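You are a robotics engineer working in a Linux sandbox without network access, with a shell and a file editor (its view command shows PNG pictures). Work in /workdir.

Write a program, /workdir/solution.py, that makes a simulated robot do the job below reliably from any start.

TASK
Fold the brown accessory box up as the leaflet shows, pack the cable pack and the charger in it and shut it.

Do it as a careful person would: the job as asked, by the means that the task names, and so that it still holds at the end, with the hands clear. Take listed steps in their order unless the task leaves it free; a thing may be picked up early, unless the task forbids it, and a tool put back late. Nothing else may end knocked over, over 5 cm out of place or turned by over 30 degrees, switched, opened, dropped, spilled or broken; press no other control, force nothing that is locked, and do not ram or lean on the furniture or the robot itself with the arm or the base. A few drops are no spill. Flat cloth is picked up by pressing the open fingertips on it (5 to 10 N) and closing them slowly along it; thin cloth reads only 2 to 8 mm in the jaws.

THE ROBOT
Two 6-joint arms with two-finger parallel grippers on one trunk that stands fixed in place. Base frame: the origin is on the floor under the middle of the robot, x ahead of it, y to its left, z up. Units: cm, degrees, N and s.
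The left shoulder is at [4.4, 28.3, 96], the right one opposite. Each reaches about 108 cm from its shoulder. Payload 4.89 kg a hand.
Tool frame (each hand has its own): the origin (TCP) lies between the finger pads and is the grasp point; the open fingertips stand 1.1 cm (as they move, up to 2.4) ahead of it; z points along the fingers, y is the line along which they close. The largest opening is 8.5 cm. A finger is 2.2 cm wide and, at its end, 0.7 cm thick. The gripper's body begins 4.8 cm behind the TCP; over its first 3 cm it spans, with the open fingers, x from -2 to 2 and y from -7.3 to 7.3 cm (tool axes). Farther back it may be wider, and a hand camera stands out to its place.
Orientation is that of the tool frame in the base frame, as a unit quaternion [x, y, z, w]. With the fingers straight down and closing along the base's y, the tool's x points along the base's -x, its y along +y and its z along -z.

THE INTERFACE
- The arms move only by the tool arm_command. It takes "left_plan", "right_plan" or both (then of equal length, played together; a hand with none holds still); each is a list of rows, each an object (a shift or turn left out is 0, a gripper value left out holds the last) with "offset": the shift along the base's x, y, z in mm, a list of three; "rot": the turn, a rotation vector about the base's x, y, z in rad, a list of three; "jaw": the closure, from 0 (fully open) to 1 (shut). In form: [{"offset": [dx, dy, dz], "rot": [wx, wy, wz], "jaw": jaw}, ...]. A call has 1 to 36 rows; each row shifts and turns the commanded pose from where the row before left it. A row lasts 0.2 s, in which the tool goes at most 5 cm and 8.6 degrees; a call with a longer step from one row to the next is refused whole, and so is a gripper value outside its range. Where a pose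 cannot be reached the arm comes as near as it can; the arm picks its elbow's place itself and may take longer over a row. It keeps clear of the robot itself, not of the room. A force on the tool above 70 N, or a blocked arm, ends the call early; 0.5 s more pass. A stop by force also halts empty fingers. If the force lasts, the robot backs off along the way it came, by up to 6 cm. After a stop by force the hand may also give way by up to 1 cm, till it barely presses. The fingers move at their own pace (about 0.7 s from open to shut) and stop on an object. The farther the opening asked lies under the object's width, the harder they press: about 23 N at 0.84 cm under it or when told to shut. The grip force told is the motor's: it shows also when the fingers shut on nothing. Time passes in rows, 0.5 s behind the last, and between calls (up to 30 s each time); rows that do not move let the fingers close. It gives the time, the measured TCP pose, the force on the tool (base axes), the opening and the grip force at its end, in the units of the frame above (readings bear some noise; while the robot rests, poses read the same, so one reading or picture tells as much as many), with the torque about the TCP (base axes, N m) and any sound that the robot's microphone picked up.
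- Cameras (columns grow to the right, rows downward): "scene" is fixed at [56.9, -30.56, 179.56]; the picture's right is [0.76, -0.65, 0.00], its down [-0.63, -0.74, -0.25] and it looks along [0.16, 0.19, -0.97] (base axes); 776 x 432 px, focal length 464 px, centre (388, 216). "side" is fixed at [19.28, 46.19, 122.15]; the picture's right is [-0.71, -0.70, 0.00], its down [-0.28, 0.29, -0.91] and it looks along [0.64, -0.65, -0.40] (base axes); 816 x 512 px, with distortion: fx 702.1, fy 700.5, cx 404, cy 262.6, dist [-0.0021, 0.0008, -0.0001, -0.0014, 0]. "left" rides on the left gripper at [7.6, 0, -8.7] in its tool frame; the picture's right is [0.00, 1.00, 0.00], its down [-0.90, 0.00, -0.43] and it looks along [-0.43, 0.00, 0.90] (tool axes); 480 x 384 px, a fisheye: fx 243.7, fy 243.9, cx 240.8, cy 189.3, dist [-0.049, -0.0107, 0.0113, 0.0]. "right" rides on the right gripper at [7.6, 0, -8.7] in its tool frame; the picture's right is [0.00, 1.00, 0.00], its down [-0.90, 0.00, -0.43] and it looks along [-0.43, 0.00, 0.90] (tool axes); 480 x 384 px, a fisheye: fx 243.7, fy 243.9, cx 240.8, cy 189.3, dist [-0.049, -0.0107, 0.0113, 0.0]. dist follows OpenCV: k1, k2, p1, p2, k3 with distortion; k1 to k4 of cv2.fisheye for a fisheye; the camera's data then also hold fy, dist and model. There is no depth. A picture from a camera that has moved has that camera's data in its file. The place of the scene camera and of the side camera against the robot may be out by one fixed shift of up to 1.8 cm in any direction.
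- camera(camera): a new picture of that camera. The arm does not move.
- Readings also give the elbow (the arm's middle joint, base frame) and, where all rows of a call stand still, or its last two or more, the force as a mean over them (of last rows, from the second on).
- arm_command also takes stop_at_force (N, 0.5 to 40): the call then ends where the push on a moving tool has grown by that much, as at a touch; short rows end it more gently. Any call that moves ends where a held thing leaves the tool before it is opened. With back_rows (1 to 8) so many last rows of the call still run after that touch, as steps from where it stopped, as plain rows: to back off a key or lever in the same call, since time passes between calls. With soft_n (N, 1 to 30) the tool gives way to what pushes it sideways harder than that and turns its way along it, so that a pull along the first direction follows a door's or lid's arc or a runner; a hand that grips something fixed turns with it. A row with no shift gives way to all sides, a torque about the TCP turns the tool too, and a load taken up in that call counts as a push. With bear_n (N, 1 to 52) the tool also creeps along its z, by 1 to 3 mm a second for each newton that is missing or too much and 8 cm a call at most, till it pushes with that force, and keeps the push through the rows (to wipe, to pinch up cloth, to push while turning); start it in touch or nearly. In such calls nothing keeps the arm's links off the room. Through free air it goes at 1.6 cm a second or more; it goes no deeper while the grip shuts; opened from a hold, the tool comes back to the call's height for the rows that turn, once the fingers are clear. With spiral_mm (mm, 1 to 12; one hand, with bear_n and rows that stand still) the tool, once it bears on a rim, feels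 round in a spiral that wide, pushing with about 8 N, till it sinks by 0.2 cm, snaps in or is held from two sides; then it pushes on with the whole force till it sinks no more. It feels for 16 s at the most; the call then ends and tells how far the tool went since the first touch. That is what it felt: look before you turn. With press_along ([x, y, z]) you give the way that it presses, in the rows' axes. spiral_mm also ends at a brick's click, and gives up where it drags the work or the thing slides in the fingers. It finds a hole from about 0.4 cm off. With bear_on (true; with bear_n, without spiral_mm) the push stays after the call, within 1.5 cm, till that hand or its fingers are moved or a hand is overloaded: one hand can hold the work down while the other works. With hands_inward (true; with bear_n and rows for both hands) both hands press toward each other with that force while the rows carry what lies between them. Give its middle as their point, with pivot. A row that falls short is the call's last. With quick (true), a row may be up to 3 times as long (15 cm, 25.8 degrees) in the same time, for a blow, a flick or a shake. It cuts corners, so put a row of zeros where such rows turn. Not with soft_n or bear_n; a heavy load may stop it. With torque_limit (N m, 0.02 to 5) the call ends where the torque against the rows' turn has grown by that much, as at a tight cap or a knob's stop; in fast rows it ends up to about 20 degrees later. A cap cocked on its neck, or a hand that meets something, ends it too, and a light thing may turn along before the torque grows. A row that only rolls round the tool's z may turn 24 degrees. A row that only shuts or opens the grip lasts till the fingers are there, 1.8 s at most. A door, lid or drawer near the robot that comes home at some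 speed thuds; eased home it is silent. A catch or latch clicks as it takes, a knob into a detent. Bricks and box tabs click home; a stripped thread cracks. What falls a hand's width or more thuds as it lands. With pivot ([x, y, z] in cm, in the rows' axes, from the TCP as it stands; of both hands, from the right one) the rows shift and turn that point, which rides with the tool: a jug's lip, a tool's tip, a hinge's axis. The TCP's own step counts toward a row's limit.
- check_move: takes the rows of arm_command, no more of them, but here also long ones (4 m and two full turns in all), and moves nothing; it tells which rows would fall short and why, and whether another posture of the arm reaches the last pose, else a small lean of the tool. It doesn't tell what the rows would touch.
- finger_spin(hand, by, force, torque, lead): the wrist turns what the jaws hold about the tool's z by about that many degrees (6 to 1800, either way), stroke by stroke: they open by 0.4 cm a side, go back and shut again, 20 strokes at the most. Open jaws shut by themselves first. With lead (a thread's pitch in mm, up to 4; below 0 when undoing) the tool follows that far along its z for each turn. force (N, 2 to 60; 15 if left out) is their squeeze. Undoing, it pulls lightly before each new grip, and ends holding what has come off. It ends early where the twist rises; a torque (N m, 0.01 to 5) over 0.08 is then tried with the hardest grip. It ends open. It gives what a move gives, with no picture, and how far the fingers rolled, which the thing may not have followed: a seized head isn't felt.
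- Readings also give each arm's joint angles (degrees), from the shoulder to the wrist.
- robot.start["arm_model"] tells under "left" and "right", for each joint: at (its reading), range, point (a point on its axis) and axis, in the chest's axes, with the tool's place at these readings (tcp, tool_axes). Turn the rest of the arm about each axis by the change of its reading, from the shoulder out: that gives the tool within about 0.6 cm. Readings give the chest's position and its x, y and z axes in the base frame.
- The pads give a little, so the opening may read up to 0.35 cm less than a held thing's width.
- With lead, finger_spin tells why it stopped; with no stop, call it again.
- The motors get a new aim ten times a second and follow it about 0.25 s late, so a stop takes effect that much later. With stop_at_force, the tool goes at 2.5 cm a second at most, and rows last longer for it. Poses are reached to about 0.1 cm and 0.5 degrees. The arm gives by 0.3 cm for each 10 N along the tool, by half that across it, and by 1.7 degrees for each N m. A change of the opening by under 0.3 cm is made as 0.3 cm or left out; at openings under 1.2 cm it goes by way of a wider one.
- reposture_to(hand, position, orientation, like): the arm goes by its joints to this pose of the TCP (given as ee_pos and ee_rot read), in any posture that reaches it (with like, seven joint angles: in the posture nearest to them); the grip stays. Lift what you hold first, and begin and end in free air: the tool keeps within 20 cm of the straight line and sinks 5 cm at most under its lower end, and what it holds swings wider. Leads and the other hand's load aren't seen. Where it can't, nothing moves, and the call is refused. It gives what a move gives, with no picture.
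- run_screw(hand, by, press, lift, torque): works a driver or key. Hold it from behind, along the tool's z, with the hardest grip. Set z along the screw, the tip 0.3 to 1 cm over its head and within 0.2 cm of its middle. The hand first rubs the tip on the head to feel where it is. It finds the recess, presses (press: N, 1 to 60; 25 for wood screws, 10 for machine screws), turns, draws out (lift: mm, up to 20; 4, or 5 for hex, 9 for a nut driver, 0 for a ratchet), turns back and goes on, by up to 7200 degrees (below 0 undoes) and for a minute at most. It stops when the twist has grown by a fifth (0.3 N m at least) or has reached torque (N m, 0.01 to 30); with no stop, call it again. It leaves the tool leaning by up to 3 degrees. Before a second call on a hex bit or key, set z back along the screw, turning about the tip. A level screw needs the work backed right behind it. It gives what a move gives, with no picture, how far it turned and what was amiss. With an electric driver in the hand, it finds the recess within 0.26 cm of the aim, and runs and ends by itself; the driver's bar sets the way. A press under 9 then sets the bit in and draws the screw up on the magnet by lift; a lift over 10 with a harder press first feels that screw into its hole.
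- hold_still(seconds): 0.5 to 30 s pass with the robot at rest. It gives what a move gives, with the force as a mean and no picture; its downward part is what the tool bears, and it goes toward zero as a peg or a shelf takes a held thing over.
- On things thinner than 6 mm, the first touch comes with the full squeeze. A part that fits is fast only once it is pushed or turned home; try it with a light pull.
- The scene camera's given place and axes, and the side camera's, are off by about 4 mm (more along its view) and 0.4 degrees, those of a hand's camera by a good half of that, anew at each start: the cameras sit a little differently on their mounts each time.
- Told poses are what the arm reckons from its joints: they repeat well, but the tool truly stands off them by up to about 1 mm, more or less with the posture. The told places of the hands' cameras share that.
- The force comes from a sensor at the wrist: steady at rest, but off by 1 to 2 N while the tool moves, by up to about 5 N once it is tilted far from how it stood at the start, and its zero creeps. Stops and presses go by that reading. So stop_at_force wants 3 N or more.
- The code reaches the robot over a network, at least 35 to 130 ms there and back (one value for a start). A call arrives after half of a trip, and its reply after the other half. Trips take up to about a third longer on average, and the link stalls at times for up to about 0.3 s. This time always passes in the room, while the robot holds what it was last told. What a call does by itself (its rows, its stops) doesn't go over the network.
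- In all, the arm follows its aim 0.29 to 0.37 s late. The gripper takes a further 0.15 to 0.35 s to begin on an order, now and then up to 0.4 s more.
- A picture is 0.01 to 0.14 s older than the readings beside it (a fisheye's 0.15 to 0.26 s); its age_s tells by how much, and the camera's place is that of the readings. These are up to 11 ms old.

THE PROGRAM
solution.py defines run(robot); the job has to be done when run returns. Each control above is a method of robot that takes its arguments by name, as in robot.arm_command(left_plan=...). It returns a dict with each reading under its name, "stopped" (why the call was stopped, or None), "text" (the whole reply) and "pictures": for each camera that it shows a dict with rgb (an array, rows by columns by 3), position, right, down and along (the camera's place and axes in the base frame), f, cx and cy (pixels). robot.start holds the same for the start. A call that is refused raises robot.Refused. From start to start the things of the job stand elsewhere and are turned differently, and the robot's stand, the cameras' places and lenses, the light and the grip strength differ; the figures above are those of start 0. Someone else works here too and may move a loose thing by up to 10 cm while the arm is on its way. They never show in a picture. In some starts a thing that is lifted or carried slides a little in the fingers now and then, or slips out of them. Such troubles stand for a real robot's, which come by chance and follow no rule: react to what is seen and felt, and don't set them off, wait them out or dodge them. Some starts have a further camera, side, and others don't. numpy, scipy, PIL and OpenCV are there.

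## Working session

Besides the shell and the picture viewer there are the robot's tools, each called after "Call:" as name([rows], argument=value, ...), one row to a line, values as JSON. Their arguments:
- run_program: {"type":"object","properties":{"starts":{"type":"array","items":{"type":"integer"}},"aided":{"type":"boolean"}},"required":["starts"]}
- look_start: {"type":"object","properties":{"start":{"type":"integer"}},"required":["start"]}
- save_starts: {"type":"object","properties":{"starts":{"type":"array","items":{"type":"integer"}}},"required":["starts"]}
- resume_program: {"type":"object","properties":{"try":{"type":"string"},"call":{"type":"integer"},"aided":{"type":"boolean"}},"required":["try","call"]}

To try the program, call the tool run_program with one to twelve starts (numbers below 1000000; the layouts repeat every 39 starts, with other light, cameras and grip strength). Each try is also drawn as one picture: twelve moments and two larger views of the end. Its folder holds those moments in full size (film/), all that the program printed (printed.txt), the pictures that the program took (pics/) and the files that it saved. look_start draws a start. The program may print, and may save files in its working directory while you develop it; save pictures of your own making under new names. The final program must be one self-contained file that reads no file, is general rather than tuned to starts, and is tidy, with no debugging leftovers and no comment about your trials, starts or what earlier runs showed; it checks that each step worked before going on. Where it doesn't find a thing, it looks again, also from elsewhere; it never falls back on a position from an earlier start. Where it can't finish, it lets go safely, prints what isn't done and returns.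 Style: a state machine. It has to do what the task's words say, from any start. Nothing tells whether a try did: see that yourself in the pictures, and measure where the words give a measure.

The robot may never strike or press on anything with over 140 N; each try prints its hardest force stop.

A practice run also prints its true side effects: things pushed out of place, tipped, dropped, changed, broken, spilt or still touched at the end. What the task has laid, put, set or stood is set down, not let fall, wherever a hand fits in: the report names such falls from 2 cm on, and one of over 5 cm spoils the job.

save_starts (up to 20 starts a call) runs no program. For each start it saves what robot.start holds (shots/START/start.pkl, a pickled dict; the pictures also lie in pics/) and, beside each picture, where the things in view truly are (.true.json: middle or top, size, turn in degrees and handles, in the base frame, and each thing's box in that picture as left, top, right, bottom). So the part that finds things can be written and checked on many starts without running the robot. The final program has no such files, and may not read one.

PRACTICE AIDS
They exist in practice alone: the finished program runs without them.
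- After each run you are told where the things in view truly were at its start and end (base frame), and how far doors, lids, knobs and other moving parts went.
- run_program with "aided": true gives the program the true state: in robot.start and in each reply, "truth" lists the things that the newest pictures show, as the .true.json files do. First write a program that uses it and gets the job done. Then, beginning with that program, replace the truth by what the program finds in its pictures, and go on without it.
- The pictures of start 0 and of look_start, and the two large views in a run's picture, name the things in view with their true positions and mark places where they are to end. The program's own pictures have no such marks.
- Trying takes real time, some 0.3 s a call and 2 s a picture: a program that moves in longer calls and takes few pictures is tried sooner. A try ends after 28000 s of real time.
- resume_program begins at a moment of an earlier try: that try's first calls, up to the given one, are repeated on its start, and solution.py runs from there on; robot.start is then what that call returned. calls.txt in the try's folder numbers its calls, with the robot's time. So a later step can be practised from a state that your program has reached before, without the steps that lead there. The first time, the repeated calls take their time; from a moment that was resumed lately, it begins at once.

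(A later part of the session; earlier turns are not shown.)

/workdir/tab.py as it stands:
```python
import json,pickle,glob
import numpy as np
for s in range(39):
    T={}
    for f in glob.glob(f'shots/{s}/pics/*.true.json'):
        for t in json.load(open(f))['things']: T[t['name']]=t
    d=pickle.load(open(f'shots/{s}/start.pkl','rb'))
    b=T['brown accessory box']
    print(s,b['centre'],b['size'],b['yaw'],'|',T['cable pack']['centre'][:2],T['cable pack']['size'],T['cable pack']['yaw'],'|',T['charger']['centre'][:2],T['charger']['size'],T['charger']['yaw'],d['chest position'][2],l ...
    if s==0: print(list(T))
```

View /workdir/v/a.png

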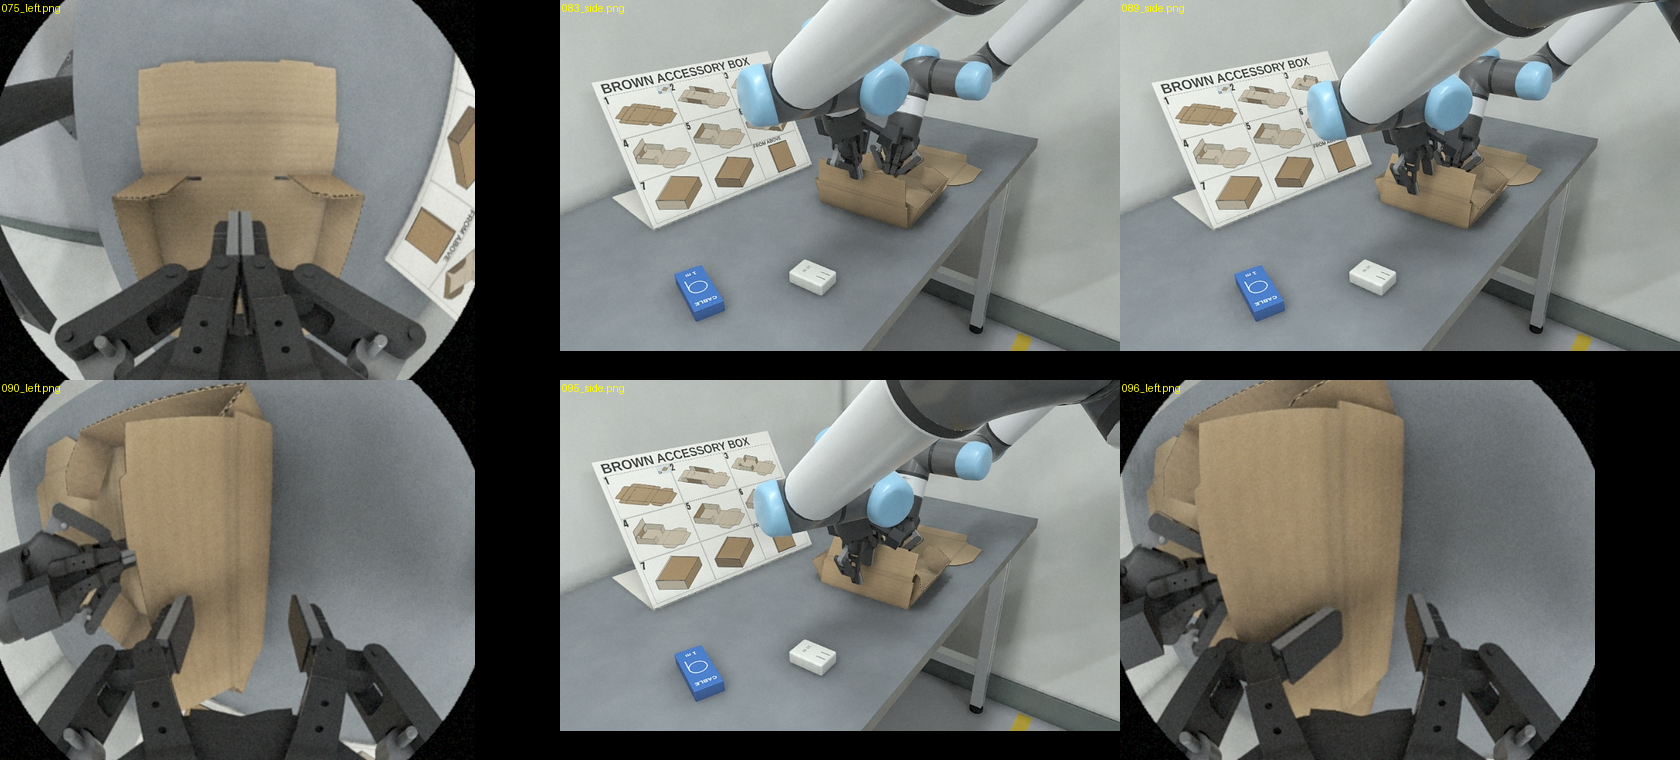

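```bash
cd /workdir && ls && cat lib0.py && cat kin.py && cat mk.sh && cat mon.py && cat cam.py
```

```text
blank_med.npy
cam.py
geo.py
kin.py
lib0.py
mk.sh
mon.py
pics
poses.pkl
runs
shots
solution.py
start0
tab.py
v
import numpy as np, pickle, time
from scipy.spatial.transform import Rotation as Rot, Slerp
DOWN=Rot.from_quat([0,1,0,0])
def rz(a): return Rot.from_euler('z',a,degrees=True)
def rx(a): return Rot.from_euler('x',a,degrees=True)
def ry(a): return Rot.from_euler('y',a,degrees=True)
def sd(a): return np.sin(np.radians(a))
def cd(a): return np.cos(np.radians(a))
H=('left','right'); L,R_='left','right'
def cam(az): return rz(az-180)*DOWN   # camera towards azimuth az
def T(rep):
    t=rep['truth']
    return {x['name'].replace('brown accessory box ','').replace('brown accessory ',''):x for x in t}
def angles(rep):
    t=T(rep); b=t.get('box',{})
    return str((b.get('centre'),b.get('yaw'),b.get('tilt')))+' '+' '.join(''.join(w[0] for w in k.split())+'=%g'%v['now'] for k,v in sorted(t.items()) if 'now' in v and abs(v['now'])>0.4)
PIV={'back wall':(0,-8.15),'front wall':(0,8.15),'left side':(10.15,0),'right side':(-10.15,0)}
class B:
    def __init__(s,robot):
        s.r=robot; s.last=robot.start
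        if 'left_ee_pos' not in s.last: s.last=robot.hold_still(seconds=0.5)
        s.sync(); s.F=rz(0); s.o=np.array([0,0,74.])
        for h in H:
            f=np.array(s.last[h+'_ft_force'])
            if np.linalg.norm(f)>2.5: s.p[h]+=give(s,h,s.tip(h),s.rot(h),-f)-s.tip(h)
    def locate(s):
        t=T(s.last); A=[(0,0)];Bp=[t['box']['centre'][:2]]
        for k,p in PIV.items():
            if k in t: A.append(p);Bp.append(t[k]['pivot'][:2])
        A=np.array(A,float);Bp=np.array(Bp);a0,b0=A.mean(0),Bp.mean(0);M=(A-a0).T@(Bp-b0)
        a=np.degrees(np.arctan2(M[0,1]-M[1,0],M[0,0]+M[1,1]));s.F=rz(a);s.o=np.r_[b0,74.]-s.F.apply(np.r_[a0,0])
    def sync(s):
        s.p={h:np.array(s.last[h+'_ee_pos'],float) for h in H}
        s.R={h:Rot.from_quat(s.last[h+'_ee_rot']) for h in H}
    def tip(s,h,meas=False):
        p,R=(np.array(s.last[h+'_ee_pos']),Rot.from_quat(s.last[h+'_ee_rot'])) if meas else (s.p[h],s.R[h])
        return s.F.inv().apply(p+R.apply([0,0,2.4])-s.o)
    def rot(s,h): return s.F.inv()*s.R[h]
    def path(s,step=4.5,astep=8,hold=0,**kw):
        # left=[(tip,R,jaw),...] in the box frame
        P={h:kw.pop(h) for h in H if h in kw}; rows={h:[] for h in P}; trace={h:[] for h in P}
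        for i in range(max(len(v) for v in P.values())):
            D={};n=1
            for h in P:
                w=tuple(P[h][i])+(None,None) if i<len(P[h]) else (None,None,None)
                R=s.R[h] if w[1] is None else s.F*w[1]
                p=s.o+s.F.apply(s.tip(h) if w[0] is None else np.array(w[0],float))-R.apply([0,0,2.4])
                d=p-s.p[h];r=(R*s.R[h].inv()).as_rotvec();D[h]=(d,r,w[2]);s.p[h]=p;s.R[h]=R
                n=int(max(n,np.ceil(np.linalg.norm(d)/step),np.ceil(np.degrees(np.linalg.norm(r))/astep)))
            for h,(d,r,j) in D.items():
                row={'offset':(d*10/n).tolist(),'rot':(r/n).tolist()}
                if j is not None: row['jaw']=float(j)
                rows[h]+=[row]*n
        for h in P: rows[h]+=[{'offset':[0,0,0]}]*hold
        N=len(rows[h])
        for i in range(0,N,36):
            s.last=s.r.arm_command(**{h+'_plan':rows[h][i:i+36] for h in P},**kw)
            extra=[l for l in s.last['text'].split('\n') if not l.startswith(('left_','right_','left joints','right joints','chest','time_s'))]
            extra=[e for e in extra if 'as was asked' not in e]
            if extra: print('  >>',' | '.join(extra)[:260])
            if s.last['stopped']:
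                for h in P: s.p[h]=np.array(s.last[h+'_ee_pos'],float); s.R[h]=Rot.from_quat(s.last[h+'_ee_rot'])
                break
        return s.last
    def go(s,h,p=None,R=None,jaw=None,**kw): return s.path(**{h:[(p,R,jaw)]},**kw)
    def by(s,h,d,**kw): return s.go(h,s.tip(h)+d,**kw)
    def show(s,h,tag=''):
        l=s.last; f=lambda v,n=1:','.join('%.*f'%(n,x) for x in v); t=T(l); A={''.join(w[0] for w in k.split()):round(v['now']) for k,v in sorted(t.items()) if 'now' in v}
        if 'box' in t: A['box']=(t['box']['centre'][:2],t['box']['yaw'],t['box']['tilt'])
        o=getattr(s,'A',{}); s.A=A
        print(tag,h[0],l['time_s'],f(s.tip(h,1)),'F',f(s.F.inv().apply(l[h+'_ft_force']),0),'w',l[h+'_grip_width'],' '.join(f'{k}={v}' for k,v in A.items() if o.get(k,0)!=v))
    def pic(s,*cs):
        for c in cs: r=s.r.camera(camera=c)
        return r
np.set_printoptions(suppress=True)
def give(b,h,tip,R,f):
    Rw=b.F*R; t=b.o+b.F.apply(tip); J=jac(h,t-Rw.apply([0,0,2.4]),Rw.as_matrix(),t)[:3,:3]
    C=J@np.diag([2.2e-6,2.9e-6,2e-6])@J.T+0.0316*np.eye(3)
    return np.array(tip)+b.F.inv().apply(C@b.F.apply(f))
def J(w): return 1-w/8.5
def tipz(w): return np.sqrt(5.75**2-(3.7-(8.5-w)/2)**2)-3.33
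def put(pt,at,R): return np.array(at,float)-R.apply(np.array(pt)-[0,0,2.4])
class Panel:
    # hinge point h (u,v), push direction azimuth az, length r
    def __init__(s,b,hand,h,az,r,flip=False): s.flip=flip;s.b=b;s.h=hand;s.o=np.r_[h,0.];s.G=rz(az);s.r=r
    def face(s,a,r,y=0): return s.o+s.G.apply([-r*cd(a)-.15*sd(a),y,.15+r*sd(a)-.15*cd(a)])
    def wp(s,pt,at,R,f=(0,0,0)):
        R=s.G*R*cam(180); p=put(pt,at,R); R=R*rz(180) if s.flip else R
        return (give(s.b,s.h,p,R,s.G.apply(f)),R)
    def lift(s):
        b=s.b;c1=[-1.1,-1.7,2.4];c2=[-1.1,1.7,2.0]
        p,R=s.wp(c1,s.face(0,s.r+.6,-1.7),rz(3))
        b.go(s.h,p+[0,0,9],R,J(2)); b.go(s.h,p+[0,0,1]); b.go(s.h,p)
        W=[s.wp(c1,s.face(0,s.r,-1.7),rz(3)),s.wp(c1,s.face(0,s.r,-1.7),rz(3),[10,0,-1]),s.wp(c1,s.face(0,s.r,-1.7),rz(3),[10,0,-1]),
           s.wp(c1,s.face(3,s.r,-1.7),rx(-4)*rz(3),[10,0,.5]),s.wp(c1,s.face(6,s.r,-1.7),rx(-8)*rz(3),[10,0,1]),s.wp(c1,s.face(6,s.r,-1.7),rx(-8),[10,0,1])]
        W+=[s.wp(c2,s.face(a,s.r,1.7),rz(-3)*rx(-8),[9,0,1 if a<35 else -2]) for a in(6,10,14,18,24,30,40,50)]
        W+=[s.wp([-1.1,0,2.4-m],s.face(a,s.r),ry(0),[f,0,-2]) for a,m,f in((58,.3,8),(66,.6,7),(74,.9,6),(82,1.2,5),(90,1.2,4))]
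        b.path(**{s.h:W}); b.show(s.h,'lift')
    def push(s,a,r=None,f=3):
        lean=np.interp(a,[150,180],[0,-5])
        return s.wp([-1.1,0,2.4],s.face(a,r or s.r-1.2),ry(-lean),[f*sd(a),0,f*cd(a)])
    def fold(s,a0,a1,**k):
        s.b.path(**{s.h:[s.push(a,**k) for a in np.linspace(a0,a1,int(abs(a1-a0)/8)+2)]},hold=3); s.b.show(s.h,a1)

def hold(b,h,at,R,f=20):
    b.go(h,np.r_[at[:2],10],R,1); b.go(h,np.r_[at[:2],1.8+(at[2] if len(at)>2 else 0)]); b.by(h,[0,0,-3],stop_at_force=4,step=.3); b.go(h,give(b,h,b.tip(h),R,[0,0,-f]),hold=1); b.show(h,'hold')
def up(b,h,z=10): b.go(h,np.r_[b.tip(h)[:2],z])
def ear(b,h,su,sv,top=160):
    def P(e):
        s=np.interp(e,[-20,20,90,140],[50,78,77,72]);t=3.5;r=4.2;o=1.5
        n=r*sd(e)-o*cd(e); return np.array([su*(10.15+t*cd(s)-n*sd(s)),sv*(7.81+r*cd(e)+o*sd(e)),2.8])
    b.go(h,P(-20)+[0,0,7],cam(180-90*sv),1)
    b.go(h,P(-20),stop_at_force=5,step=.5)
    b.path(**{h:[(P(e),) for e in np.linspace(-20,top,16)]},hold=2); b.show(h,'ear')
    b.path(**{h:[(P(e),) for e in np.linspace(top,65,6)]+[(P(65)+[0,0,7],)]}); b.show(h,'ear')

def frontlift(b):
    s=Panel(b,L,(0,8.15),270,11.1)
    c1=[-1.1,-1.7,2.4];c2=[-1.1,1.7,2.0]
    p,R=s.wp(c1,s.face(0,s.r+.6,-1.7),rz(3))
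    b.go(s.h,p+[0,0,9],R,J(2)); b.go(s.h,p+[0,0,1]); b.go(s.h,p)
    W=[s.wp(c1,s.face(0,s.r,-1.7),rz(3)),s.wp(c1,s.face(0,s.r,-1.7),rz(3),[10,0,-1]),
           s.wp(c1,s.face(1.5,s.r,-1.7),rx(-4)*rz(3),[8,0,.5]),s.wp(c1,s.face(3,s.r,-1.7),rx(-8)*rz(3),[8,0,1]),s.wp(c1,s.face(3,s.r,-1.7),rx(-8),[8,0,1])]
    W+=[s.wp(c2,s.face(a,s.r,1.7),rz(-3)*rx(-8),[7,0,0]) for a in(3,6,10,14,18,24,30,40)]
    W+=[s.wp([-1.1,0,2.4-m],s.face(a,s.r),ry(-l),[3,0,0]) for a,m,l in((50,.6,15),(60,1.2,25),(70,1.5,25))]
    b.path(left=W,step=.8); b.show(L)
    return s
import numpy as np
BASE={'left':np.array([6,42,96.]),'right':np.array([6,-42,96.])}
LAT={'left':-13.4,'right':13.4}
EZ=np.array([0,0,1.])
def chain(h,p,M):
    """joint points and axes for TCP p, tool matrix M; None if out of reach"""
    z=M[:,2]; W=p-24.2*z; w=W-BASE[h]; r=np.hypot(w[0],w[1])
    az=np.arctan2(w[1],w[0])-np.arcsin(LAT[h]/r)
    d=np.array([np.cos(az),np.sin(az),0]); n=np.array([-d[1],d[0],0])
    a5=np.cross(z,n); s5=np.linalg.norm(a5); a5/=s5
    P5=W-10*a5; P4=P5-LAT[h]*n; e=P4-BASE[h]; x,y=e@d,e[2]; D=np.hypot(x,y)
    c=(42.5**2+D*D-39.2**2)/(2*42.5*D)
    up=np.arctan2(y,x)+np.arccos(min(c,1))
    E=BASE[h]+42.5*(np.cos(up)*d+np.sin(up)*EZ)
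    return dict(pts=[BASE[h],BASE[h],E,P4,P5,W],axes=[EZ,n,n,n,a5,z],D=D,s5=s5,n=n,d=d)
def jac(h,p,M,at):
    c=chain(h,p,M)
    return np.array([np.r_[np.cross(a,at-q),a] for q,a in zip(c['pts'],c['axes'])]).T
#!/bin/bash
cd /workdir; cat kin.py lib0.py - > solution.py
#!/usr/bin/env python
# mon.py RUN pattern [from [to]] : montage of the pictures a run took
import sys,glob,numpy as np
from PIL import Image,ImageDraw
run=sorted(glob.glob(f'/workdir/runs/{int(sys.argv[1]):03d}_*'))[0]
fs=[f for f in sorted(glob.glob(run+'/pics/*.png')) if '/000_' not in f and any(p in f.split('/')[-1] for p in sys.argv[2].split(','))]
a=[int(x) for x in sys.argv[3:]]
if a: fs=fs[slice(*a)] if len(a)>1 else fs[a[0]:]
n=len(fs);c=min(n,3 if n!=4 else 2) if n<10 else 4;w,h=(560,380) if n<10 else (440,300)
W=Image.new('RGB',(w*c,h*((n+c-1)//c)))
for i,f in enumerate(fs):
    im=Image.open(f).convert('RGB');s=min(w/im.width,h/im.height);im=im.resize((int(im.width*s),int(im.height*s)),Image.LANCZOS)
    im=Image.fromarray((255*(np.array(im)/255)**.75).astype(np.uint8));ImageDraw.Draw(im).text((2,2),f.split('/')[-1],fill='yellow');W.paste(im,((i%c)*w,(i//c)*h))
W.save('/workdir/v/a.png')
import numpy as np, cv2
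def project(pic,P):
    P=np.asarray(P,float); d=P-np.asarray(pic['position'])
    x=d@np.asarray(pic['right']);y=d@np.asarray(pic['down']);z=d@np.asarray(pic['along'])
    fx=pic['f'];fy=pic.get('fy',fx);k=pic.get('dist')
    if pic.get('model')=='fisheye':
        r=np.hypot(x,y)+1e-9;t=np.arctan2(r,z);t2=t*t
        s=t*(1+t2*(k[0]+t2*(k[1]+t2*(k[2]+t2*k[3]))))/r
        a,b=x*s,y*s
    else:
        z=np.maximum(z,1e-3);a,b=x/z,y/z
        if k is not None:
            r2=a*a+b*b;g=1+r2*(k[0]+r2*(k[1]+r2*k[4]))
            a,b=a*g+2*k[2]*a*b+k[3]*(r2+2*a*a),b*g+k[2]*(r2+2*b*b)+2*k[3]*a*b
    return np.stack([pic['cx']+fx*a,pic['cy']+fy*b],-1)
def rect(pic,c,a,z=74.3,res=20,U=(-18,18),V=(-36,23)):
    u,v=np.meshgrid(np.arange(U[0],U[1],1/res),np.arange(V[1],V[0],-1/res))
    P=np.stack([c[0]+np.cos(a)*u-np.sin(a)*v,c[1]+np.sin(a)*u+np.cos(a)*v,u*0+z],-1)
    q=(project(pic,P)-0.5).astype(np.float32)
    return cv2.remap(pic['rgb'],q[...,0],q[...,1],cv2.INTER_CUBIC)
```

```bash
cd /workdir && ls runs && sed -n '/^def run/,$p' solution.py && cat runs/012_start19/calls.txt | tail -30 && ls start0/pics
```

```text
003_start32
004_start32
005_start32
006_start32
007_start32
008_start32
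009_start32
010_start19
011_start19
012_start19
013_start19
def run(robot):
    b=B(robot); b.locate()
    su=1;b.go(L,[su*15.5,5,10],rx(-15)*ry(-10)*cam(90)); b.go(L,[su*15.5,5,4],stop_at_force=5,step=.5); b.go(L,[su*11.5,5,4],step=1,hold=3); b.show(L); b.go(L,[su*14.5,5,4],step=1); up(b,L); b.show(L)
    b.go(L,[0,10,12],cam(90)); b.pic('left')
    s=frontlift(b)
    b.path(left=[s.wp([-1.1,0,2.4],s.face(a,9.6),ry(-15)) for a in(80,85)]); b.show(L)
    R=rx(-20)*cam(180)
    b.go(L,[0,10.3,9.6],R,1); b.show(L); b.pic('side')
    for g in(0,15,30,45,60,75,90):
        w=5.5;at=[0,8.15-.33*sd(g)-4*sd(g)+.15*cd(g),5.7+4*cd(g)+.15*sd(g)]
        b.go(L,put([0,-w/2-.7,tipz(w)],at,R),R,J(w),hold=2,step=.5); b.show(L,g)
        if g in(45,90): b.pic('side','left')
45 90.1 s arm_command
46 93.5 s arm_command
47 95.7 s arm_command
48 97.2 s arm_command
49 98.2 s arm_command
50 100.4 s arm_command
51 103.8 s arm_command
52 106.0 s arm_command
53 107.5 s arm_command
54 108.6 s arm_command
55 111.1 s arm_command
56 111.2 s camera
57 113.4 s arm_command
58 114.5 s arm_command
59 115.3 s arm_command
60 116.1 s arm_command
61 117.0 s arm_command
62 117.8 s arm_command
63 118.6 s arm_command
64 119.6 s arm_command
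65 120.4 s arm_command
66 121.2 s arm_command
67 122.1 s arm_command
68 122.9 s arm_command
69 123.7 s arm_command
70 124.8 s arm_command
71 125.8 s arm_command
72 127.0 s arm_command
73 128.3 s arm_command
74 128.3 s camera
000_left.json
000_left.png
000_right.json
000_right.png
000_scene.json
000_scene.png
000_side.json
000_side.png
```

View /workdir/start0/pics/000_scene.png

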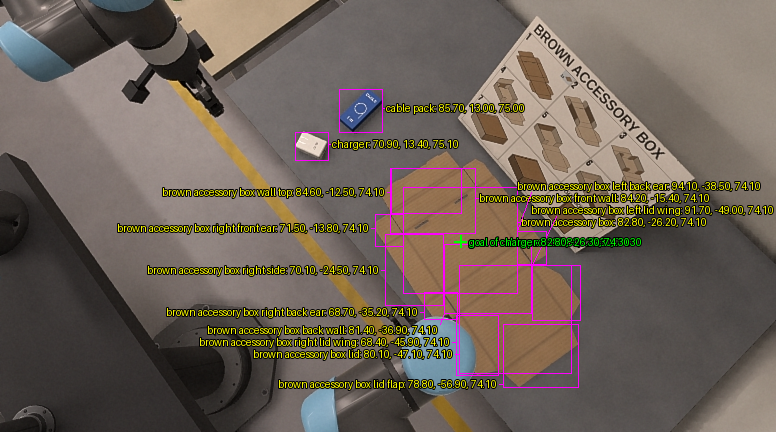

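View /workdir/start0/pics/000_side.png

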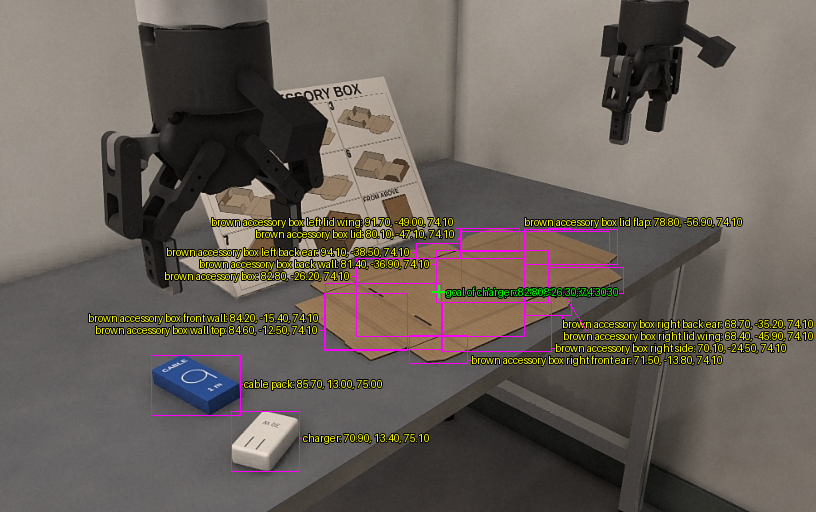

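```bash
cd /workdir && cat runs/012_start19/printed.txt | cut -c1-200; echo; cat runs/013_start19/printed.txt | cut -c1-200; ls runs/012_start19; python tab.py | head -45
```

```text
ear l t 86.6 cmd [-8.52  4.38  2.8 ] at [-8.46  4.4   2.76] F [ 0.6 -0.3  0.6] w 0.0 ([67.7, -17.6, 74.1], -178.0, 0) lbe=82 lfe=81.3 ls=61.8 rbe=80.4 rfe=155.6 rs=63.3
ear l t 88.8 cmd [-7.82 10.94  9.8 ] at [-7.77 10.96  9.73] F [ 0.3 -0.1 -0.1] w 0.0 ([67.7, -17.6, 74.1], -178.0, 0) lbe=82 lfe=81.3 ls=61.8 rbe=80.4 rfe=81.7 rs=63.3
 l t 95.7 cmd [-10.9   5.    3. ] at [-11.36   4.98   2.99] F [-14.6   1.8   3.9] w 0.0 ([67.8, -17.6, 74.1], -178.0, 0) lbe=82 lfe=81.3 ls=61.8 rbe=80.4 rfe=81.6 rs=92
 l t 98.2 cmd [-14.5   5.   10. ] at [-14.42   5.01   9.91] F [0.2 0.4 0.3] w 0.0 ([67.8, -17.6, 74.1], -178.0, 0) lbe=82 lfe=81.3 ls=61.8 rbe=80.4 rfe=81.6 rs=71
 l t 106.0 cmd [10.9  5.   3. ] at [7.59 5.06 2.96] F [0.  0.2 0.3] w 0.0 ([67.8, -17.6, 74.1], -178.0, 0) lbe=82 lfe=81.2 ls=55 rbe=80.4 rfe=81.6 rs=71
 l t 108.6 cmd [14.5  5.  10. ] at [11.21  5.03  9.91] F [0.2 0.8 0.3] w 0.0 ([67.8, -17.6, 74.1], -178.0, 0) lbe=82 lfe=81.2 ls=55 rbe=80.4 rfe=81.6 rs=71
 l t 116.1 cmd [-0.06 20.44  0.  ] at [-3.28 20.7   0.02] F [-0.7  6.5  3.8] w 1.99 ([67.8, -17.6, 74.1], -178.0, 0) lbe=82 lfe=81.2 ls=55 rbe=80.4 rfe=81.6 rs=71
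 l t 117.0 cmd [-0.1  20.04 -0.01] at [-3.27 20.67  0.02] F [-1.5 17.4  7.1] w 1.99 ([67.8, -17.6, 74.1], -178.0, 0) lbe=82 lfe=81.2 ls=55 rbe=80.4 rfe=81.6 rs=71
 l t 117.8 cmd [-0.08 20.11  0.23] at [-3.33 20.53  0.15] F [-0.3  8.9  1.2] w 1.99 ([67.7, -17.7, 74.1], -178.0, 0) fw=0.9 lbe=81.9 lfe=81.2 ls=55 rbe=80.3 rfe=81.6 rs=70.9
 l t 118.6 cmd [-0.09 20.1   0.43] at [-3.34 20.51  0.29] F [-1.8 10.4  0.9] w 1.99 ([67.7, -17.7, 74.1], -178.0, 0) fw=1.5 iw=0.5 lbe=81.9 lfe=81.2 ls=55 rbe=80.3 rfe=81.6 rs=70.9 wt=0.7
 l t 119.6 cmd [-0.03 20.02  0.42] at [-3.27 20.44  0.27] F [-1.7 10.5  0.5] w 1.99 ([67.7, -17.7, 74.1], -178.0, 0) fw=1.5 iw=0.5 lbe=81.9 lfe=81.2 ls=55 rbe=80.3 rfe=81.6 rs=70.9 wt=0.7
 l t 120.4 cmd [-0.   20.15  0.44] at [-3.24 20.39  0.29] F [0.4 5.4 0.4] w 1.99 ([67.7, -17.7, 74.1], -178.0, 0) fw=1.5 iw=0.6 lbe=81.9 lfe=81.2 ls=55 rbe=80.3 rfe=81.6 rs=70.9 wt=0.8
 l t 121.2 cmd [-0.   20.11  1.02] at [-3.22 20.34  0.87] F [0.8 5.  0.4] w 1.99 ([67.7, -17.7, 74.1], -178.0, 0) fw=3.4 iw=1.5 lbe=81.9 lfe=81.2 ls=55 rbe=80.3 rfe=81.6 rs=70.9 wt=1.8
 l t 122.1 cmd [-0.   20.01  1.79] at [-3.26 20.27  1.58] F [0.1 4.8 0.4] w 1.99 ([67.7, -17.7, 74.1], -178.0, 0) fw=5.6 iw=2.9 lbe=81.9 lfe=81.2 ls=55 rbe=80.3 rfe=81.6 rs=70.9 wt=3.3
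 l t 122.9 cmd [-0.   19.86  2.55] at [-3.25 20.07  2.41] F [ 0.8  4.3 -0.4] w 1.99 ([67.7, -17.7, 74.1], -178.0, 0) fw=8.2 iw=4.5 lbe=81.9 lfe=81.2 ls=55 rbe=80.3 rfe=81.6 rs=70.9 wt=5.1
 l t 123.7 cmd [-0.   19.66  3.3 ] at [-3.24 19.89  3.13] F [ 1.5  4.1 -0.5] w 1.99 ([67.7, -17.7, 74.1], -178.0, 0) fw=10.5 iw=5.9 lbe=81.9 lfe=81.2 ls=55 rbe=80.3 rfe=81.6 rs=70.9 wt=6.7
 l t 124.8 cmd [-0.   19.26  4.39] at [-3.29 19.36  4.28] F [0.1 0.3 0.6] w 1.99 ([67.7, -17.7, 74.1], -178.0, 0) lbe=81.9 lfe=81.2 ls=55 rbe=80.3 rfe=81.6 rs=70.9
 l t 125.8 cmd [-0.01 18.75  5.43] at [-3.18 18.75  5.33] F [-0.3  0.5 -0.4] w 1.99 ([67.7, -17.7, 74.1], -178.0, 0) lbe=81.9 lfe=81.2 ls=55 rbe=80.3 rfe=81.6 rs=70.9
 l t 127.0 cmd [-0.01 17.66  7.03] at [-3.25 17.74  6.95] F [ 0.3  0.3 -0.1] w 1.99 ([67.7, -17.7, 74.1], -178.0, 0) lbe=81.9 lfe=81.2 ls=55 rbe=80.3 rfe=81.6 rs=70.9
 l t 128.3 cmd [-0.01 16.31  8.42] at [-3.22 16.4   8.32] F [1.  1.  0.5] w 1.99 ([67.7, -17.7, 74.1], -178.0, 0) lbe=81.9 lfe=81.2 ls=55 rbe=80.3 rfe=81.6 rs=70.9

 l 105.5 11.7,5.0,4.0 F 5,-0,-1 w 0.0 lbe=82 lfe=81 ls=92 rbe=80 rfe=82 rs=71 box=([67.8, -17.6], -178.0, 0)
 l 107.8 14.5,5.0,10.0 F 1,0,-0 w 0.0 ls=71
 l 118.4 -0.0,12.4,8.7 F 1,3,1 w 1.99 fw=65 iw=7 wt=8 box=([67.7, -17.6], -178.0, 0)
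 l 119.7 0.0,10.3,9.3 F 0,2,-0 w 1.99 fw=79 iw=6 lfe=85 ls=70 rfe=85 rs=70 wt=7
 l 122.8 0.1,10.4,9.6 F 0,1,0 w 0.0 iw=4 wt=5
0 l 124.7 0.0,11.5,8.1 F 1,2,1 w 5.47 fw=87 lfe=88 ls=69 rfe=88
15 l 126.4 0.1,10.4,8.0 F 1,2,-1 w 5.43 fw=92 iw=5 lfe=94 rfe=95 wt=6
30 l 128.0 0.0,9.3,7.7 F 1,2,3 w 5.47 fw=96 iw=8 lfe=107 rfe=107 wt=9
45 l 129.6 0.1,8.4,7.2 F 1,3,5 w 5.53 fw=98 iw=11 lfe=115 ls=68 rfe=116 rs=68 wt=13
60 l 131.4 0.0,7.7,6.4 F 1,3,5 w 5.57 fw=104 iw=10 lfe=134 ls=65 rfe=135 rs=66 wt=12
75 l 133.0 0.1,7.1,5.6 F 1,2,6 w 5.64 fw=108 lfe=146 ls=63 rfe=147 rs=63 wt=13
90 l 134.7 0.1,7.1,4.5 F 1,3,6 w 5.76 fw=109 iw=6 lfe=147 ls=61 rs=61 wt=9
calls.txt
film
film.png
pics
printed.txt
solution.py
0 [82.8, -26.2, 74.1] [20.3, 16.3, 0.3] 173.0 | [85.7, 13.0] [4.5, 10.5, 2.0] -83.0 | [70.9, 13.4] [4.4, 6.6, 2.3] 25.0 96.01 4 (432, 776) (384, 480)
['brown accessory box', 'cable pack', 'brown accessory box inside', 'charger', 'brown accessory box right back ear', 'brown accessory box right lid wing', 'brown accessory box right side', 'brown accessory box back wall', 'brown accessory box lid', 'brown accessory box right front ear', 'brown accessory box lid flap', 'brown accessory box front wall', 'brown accessory box left lid wing', 'brown accessory box wall top', 'brown accessory box left back ear']
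1 [69.8, -8.3, 74.1] [20.3, 16.3, 0.3] 160.0 | [81.4, 22.5] [4.5, 10.5, 2.0] -112.0 | [62.6, 18.6] [4.4, 6.6, 2.3] -28.0 96.0 4 (432, 776) (384, 480)
2 [75.1, -22.2, 74.1] [20.3, 16.3, 0.3] -14.0 | [90.9, 21.3] [4.5, 10.5, 2.0] 145.0 | [65.6, 14.3] [4.4, 6.6, 2.3] 149.0 95.99 4 (432, 776) (384, 480)
3 [81.9, -26.9, 74.1] [20.3, 16.3, 0.3] 168.0 | [94.5, 10.7] [4.5, 10.5, 2.0] -136.0 | [77.2, 4.5] [4.4, 6.6, 2.3] -105.0 96.03 4 (432, 776) (384, 480)
4 [84.0, -9.0, 74.1] [20.3, 16.3, 0.3] 157.0 | [90.9, 17.2] [4.5, 10.5, 2.0] -163.0 | [75.0, 21.0] [4.4, 6.6, 2.3] 61.0 95.99 4 (432, 776) (384, 480)
5 [64.1, -29.9, 74.1] [20.3, 16.3, 0.3] 154.0 | [78.0, -3.6] [4.5, 10.5, 2.0] 177.0 | [56.0, 8.7] [4.4, 6.6, 2.3] -85.0 96.0 4 (432, 776) (384, 480)
6 [66.4, -19.1, 74.1] [20.3, 16.3, 0.3] 160.0 | [87.1, 2.8] [4.5, 10.5, 2.0] 134.0 | [66.3, 8.5] [4.4, 6.6, 2.3] -77.0 95.99 4 (432, 776) (384, 480)
7 [73.2, -8.2, 74.1] [20.3, 16.3, 0.3] -161.0 | [88.1, 15.6] [4.5, 10.5, 2.0] 155.0 | [69.3, 25.7] [4.4, 6.6, 2.3] 19.0 95.99 4 (432, 776) (384, 480)
8 [84.1, -22.7, 74.1] [20.3, 16.3, 0.3] 177.0 | [87.2, 17.1] [4.5, 10.5, 2.0] -38.0 | [68.6, -2.4] [4.4, 6.6, 2.3] -131.0 96.0 4 (432, 776) (384, 480)
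9 [75.3, -23.1, 74.1] [20.3, 16.3, 0.3] -175.0 | [88.7, 2.2] [4.5, 10.5, 2.0] 162.0 | [72.0, 6.0] [4.4, 6.6, 2.3] -12.0 95.99 4 (432, 776) (384, 480)
10 [75.2, -21.8, 74.1] [20.3, 16.3, 0.3] 162.0 | [86.4, 12.3] [4.5, 10.5, 2.0] -93.0 | [58.6, 26.8] [4.4, 6.6, 2.3] -169.0 95.99 4 (432, 776) (384, 480)
11 [73.0, -24.1, 74.1] [20.3, 16.3, 0.3] 177.0 | [86.0, 13.9] [4.5, 10.5, 2.0] -31.0 | [73.3, 2.1] [4.4, 6.6, 2.3] -55.0 96.01 4 (432, 776) (384, 480)
12 [76.5, -12.2, 74.1] [20.3, 16.3, 0.3] 172.0 | [90.2, 22.3] [4.5, 10.5, 2.0] 113.0 | [66.3, 16.4] [4.4, 6.6, 2.3] -4.0 96.0 4 (432, 776) (384, 480)
13 [75.6, -17.9, 74.1] [20.3, 16.3, 0.3] 177.0 | [79.5, 20.7] [4.5, 10.5, 2.0] 41.0 | [64.3, 18.8] [4.4, 6.6, 2.3] 128.0 95.99 4 (432, 776) (384, 480)
14 [84.8, -16.9, 74.1] [20.3, 16.3, 0.3] 167.0 | [82.1, 11.3] [4.5, 10.5, 2.0] -179.0 | [79.8, 23.1] [4.4, 6.6, 2.3] -166.0 95.98 4 (432, 776) (384, 480)
15 [82.0, -13.7, 74.1] [20.3, 16.3, 0.3] 151.0 | [91.5, 14.5] [4.5, 10.5, 2.0] -105.0 | [77.6, 14.0] [4.4, 6.6, 2.3] -71.0 96.01 4 (432, 776) (384, 480)
16 [80.5, -23.3, 74.1] [20.3, 16.3, 0.3] -171.0 | [85.7, 21.3] [4.5, 10.5, 2.0] 92.0 | [85.9, 2.9] [4.4, 6.6, 2.3] -127.0 96.01 4 (432, 776) (384, 480)
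17 [68.1, -21.9, 74.1] [20.3, 16.3, 0.3] -168.0 | [76.9, 12.6] [4.5, 10.5, 2.0] 135.0 | [65.7, 19.8] [4.4, 6.6, 2.3] -169.0 95.99 4 (432, 776) (384, 480)
18 [76.4, -16.2, 74.1] [20.3, 16.3, 0.3] 156.0 | [83.2, 21.5] [4.5, 10.5, 2.0] 114.0 | [68.0, 5.9] [4.4, 6.6, 2.3] 74.0 96.0 4 (432, 776) (384, 480)
19 [67.8, -17.6, 74.1] [20.3, 16.3, 0.3] -178.0 | [75.3, 26.3] [4.5, 10.5, 2.0] 67.0 | [62.7, 13.4] [4.4, 6.6, 2.3] 91.0 95.99 4 (432, 776) (384, 480)
20 [75.8, -19.9, 74.1] [20.3, 16.3, 0.3] -172.0 | [74.7, 15.4] [4.5, 10.5, 2.0] 87.0 | [60.5, 2.7] [4.4, 6.6, 2.3] 5.0 95.99 4 (432, 776) (384, 480)
21 [74.3, -14.8, 74.1] [20.3, 16.3, 0.3] -166.0 | [85.4, 15.1] [4.5, 10.5, 2.0] 43.0 | [62.6, 9.1] [4.4, 6.6, 2.3] 51.0 96.0 4 (432, 776) (384, 480)
22 [81.4, -7.9, 74.1] [20.3, 16.3, 0.3] 169.0 | [88.0, 29.6] [4.5, 10.5, 2.0] 135.0 | [67.8, 19.4] [4.4, 6.6, 2.3] 101.0 95.99 4 (432, 776) (384, 480)
23 [73.3, -7.5, 74.1] [20.3, 16.3, 0.3] 156.0 | [84.4, 31.2] [4.5, 10.5, 2.0] 2.0 | [64.7, 20.2] [4.4, 6.6, 2.3] 140.0 96.01 4 (432, 776) (384, 480)
24 [72.8, -2.7, 74.1] [20.3, 16.3, 0.3] -161.0 | [81.8, 29.5] [4.5, 10.5, 2.0] -45.0 | [69.3, 24.7] [4.4, 6.6, 2.3] 141.0 95.99 4 (432, 776) (384, 480)
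25 [80.0, -24.6, 74.1] [20.3, 16.3, 0.3] -171.0 | [85.3, 15.8] [4.5, 10.5, 2.0] -141.0 | [97.3, 0.8] [4.4, 6.6, 2.3] -32.0 95.99 4 (432, 776) (384, 480)
26 [76.2, -5.2, 74.1] [20.3, 16.3, 0.3] -161.0 | [76.9, 31.5] [4.5, 10.5, 2.0] 8.0 | [65.5, 19.6] [4.4, 6.6, 2.3] -138.0 95.99 4 (432, 776) (384, 480)
27 [80.5, -21.0, 74.1] [20.3, 16.3, 0.3] -176.0 | [98.6, 12.5] [4.5, 10.5, 2.0] -124.0 | [76.8, 5.3] [4.4, 6.6, 2.3] -82.0 95.99 4 (432, 776) (384, 480)
28 [70.2, -13.5, 74.1] [20.3, 16.3, 0.3] 173.0 | [79.3, 17.4] [4.5, 10.5, 2.0] 7.0 | [67.8, 16.2] [4.4, 6.6, 2.3] -33.0 96.02 4 (432, 776) (384, 480)
29 [78.1, -12.2, 74.1] [20.3, 16.3, 0.3] 166.0 | [95.2, 13.2] [4.5, 10.5, 2.0] -35.0 | [76.6, 24.7] [4.4, 6.6, 2.3] 120.0 96.0 4 (432, 776) (384, 480)
30 [80.8, -12.1, 74.1] [20.3, 16.3, 0.3] 142.0 | [92.4, 20.6] [4.5, 10.5, 2.0] 73.0 | [71.8, 21.0] [4.4, 6.6, 2.3] 25.0 96.0 4 (432, 776) (384, 480)
31 [77.2, -5.1, 74.1] [20.3, 16.3, 0.3] 155.0 | [83.0, 27.8] [4.5, 10.5, 2.0] -62.0 | [63.6, 12.5] [4.4, 6.6, 2.3] -76.0 96.0 4 (432, 776) (384, 480)
32 [72.2, -2.2, 74.1] [20.3, 16.3, 0.3] -173.0 | [65.1, 30.9] [4.5, 10.5, 2.0] 96.0 | [81.3, 21.9] [4.4, 6.6, 2.3] -127.0 96.02 4 (432, 776) (384, 480)
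33 [80.7, -7.4, 74.1] [20.3, 16.3, 0.3] 168.0 | [88.6, 21.2] [4.5, 10.5, 2.0] -151.0 | [74.3, 18.6] [4.4, 6.6, 2.3] -68.0 96.02 4 (432, 776) (384, 480)
34 [84.6, -11.8, 74.1] [20.3, 16.3, 0.3] 160.0 | [86.3, 17.2] [4.5, 10.5, 2.0] 77.0 | [95.9, 30.2] [4.4, 6.6, 2.3] 59.0 96.02 4 (432, 776) (384, 480)
35 [83.2, -11.1, 74.1] [20.3, 16.3, 0.3] -170.0 | [91.4, 17.4] [4.5, 10.5, 2.0] -76.0 | [79.2, 14.9] [4.4, 6.6, 2.3] -19.0 95.99 4 (432, 776) (384, 480)
36 [77.3, -8.6, 74.1] [20.3, 16.3, 0.3] -175.0 | [91.2, 27.3] [4.5, 10.5, 2.0] 138.0 | [80.5, 24.0] [4.4, 6.6, 2.3] -7.0 96.01 4 (432, 776) (384, 480)
37 [74.1, -22.2, 74.1] [20.3, 16.3, 0.3] -156.0 | [88.3, 33.1] [4.5, 10.5, 2.0] -116.0 | [71.2, 16.0] [4.4, 6.6, 2.3] 47.0 96.0 4 (432, 776) (384, 480)
38 [73.7, -29.9, 74.1] [20.3, 16.3, 0.3] -174.0 | [85.5, -4.7] [4.5, 10.5, 2.0] -94.0 | [67.7, 13.3] [4.4, 6.6, 2.3] -138.0 95.98 4 (432, 776) (384, 480)
```

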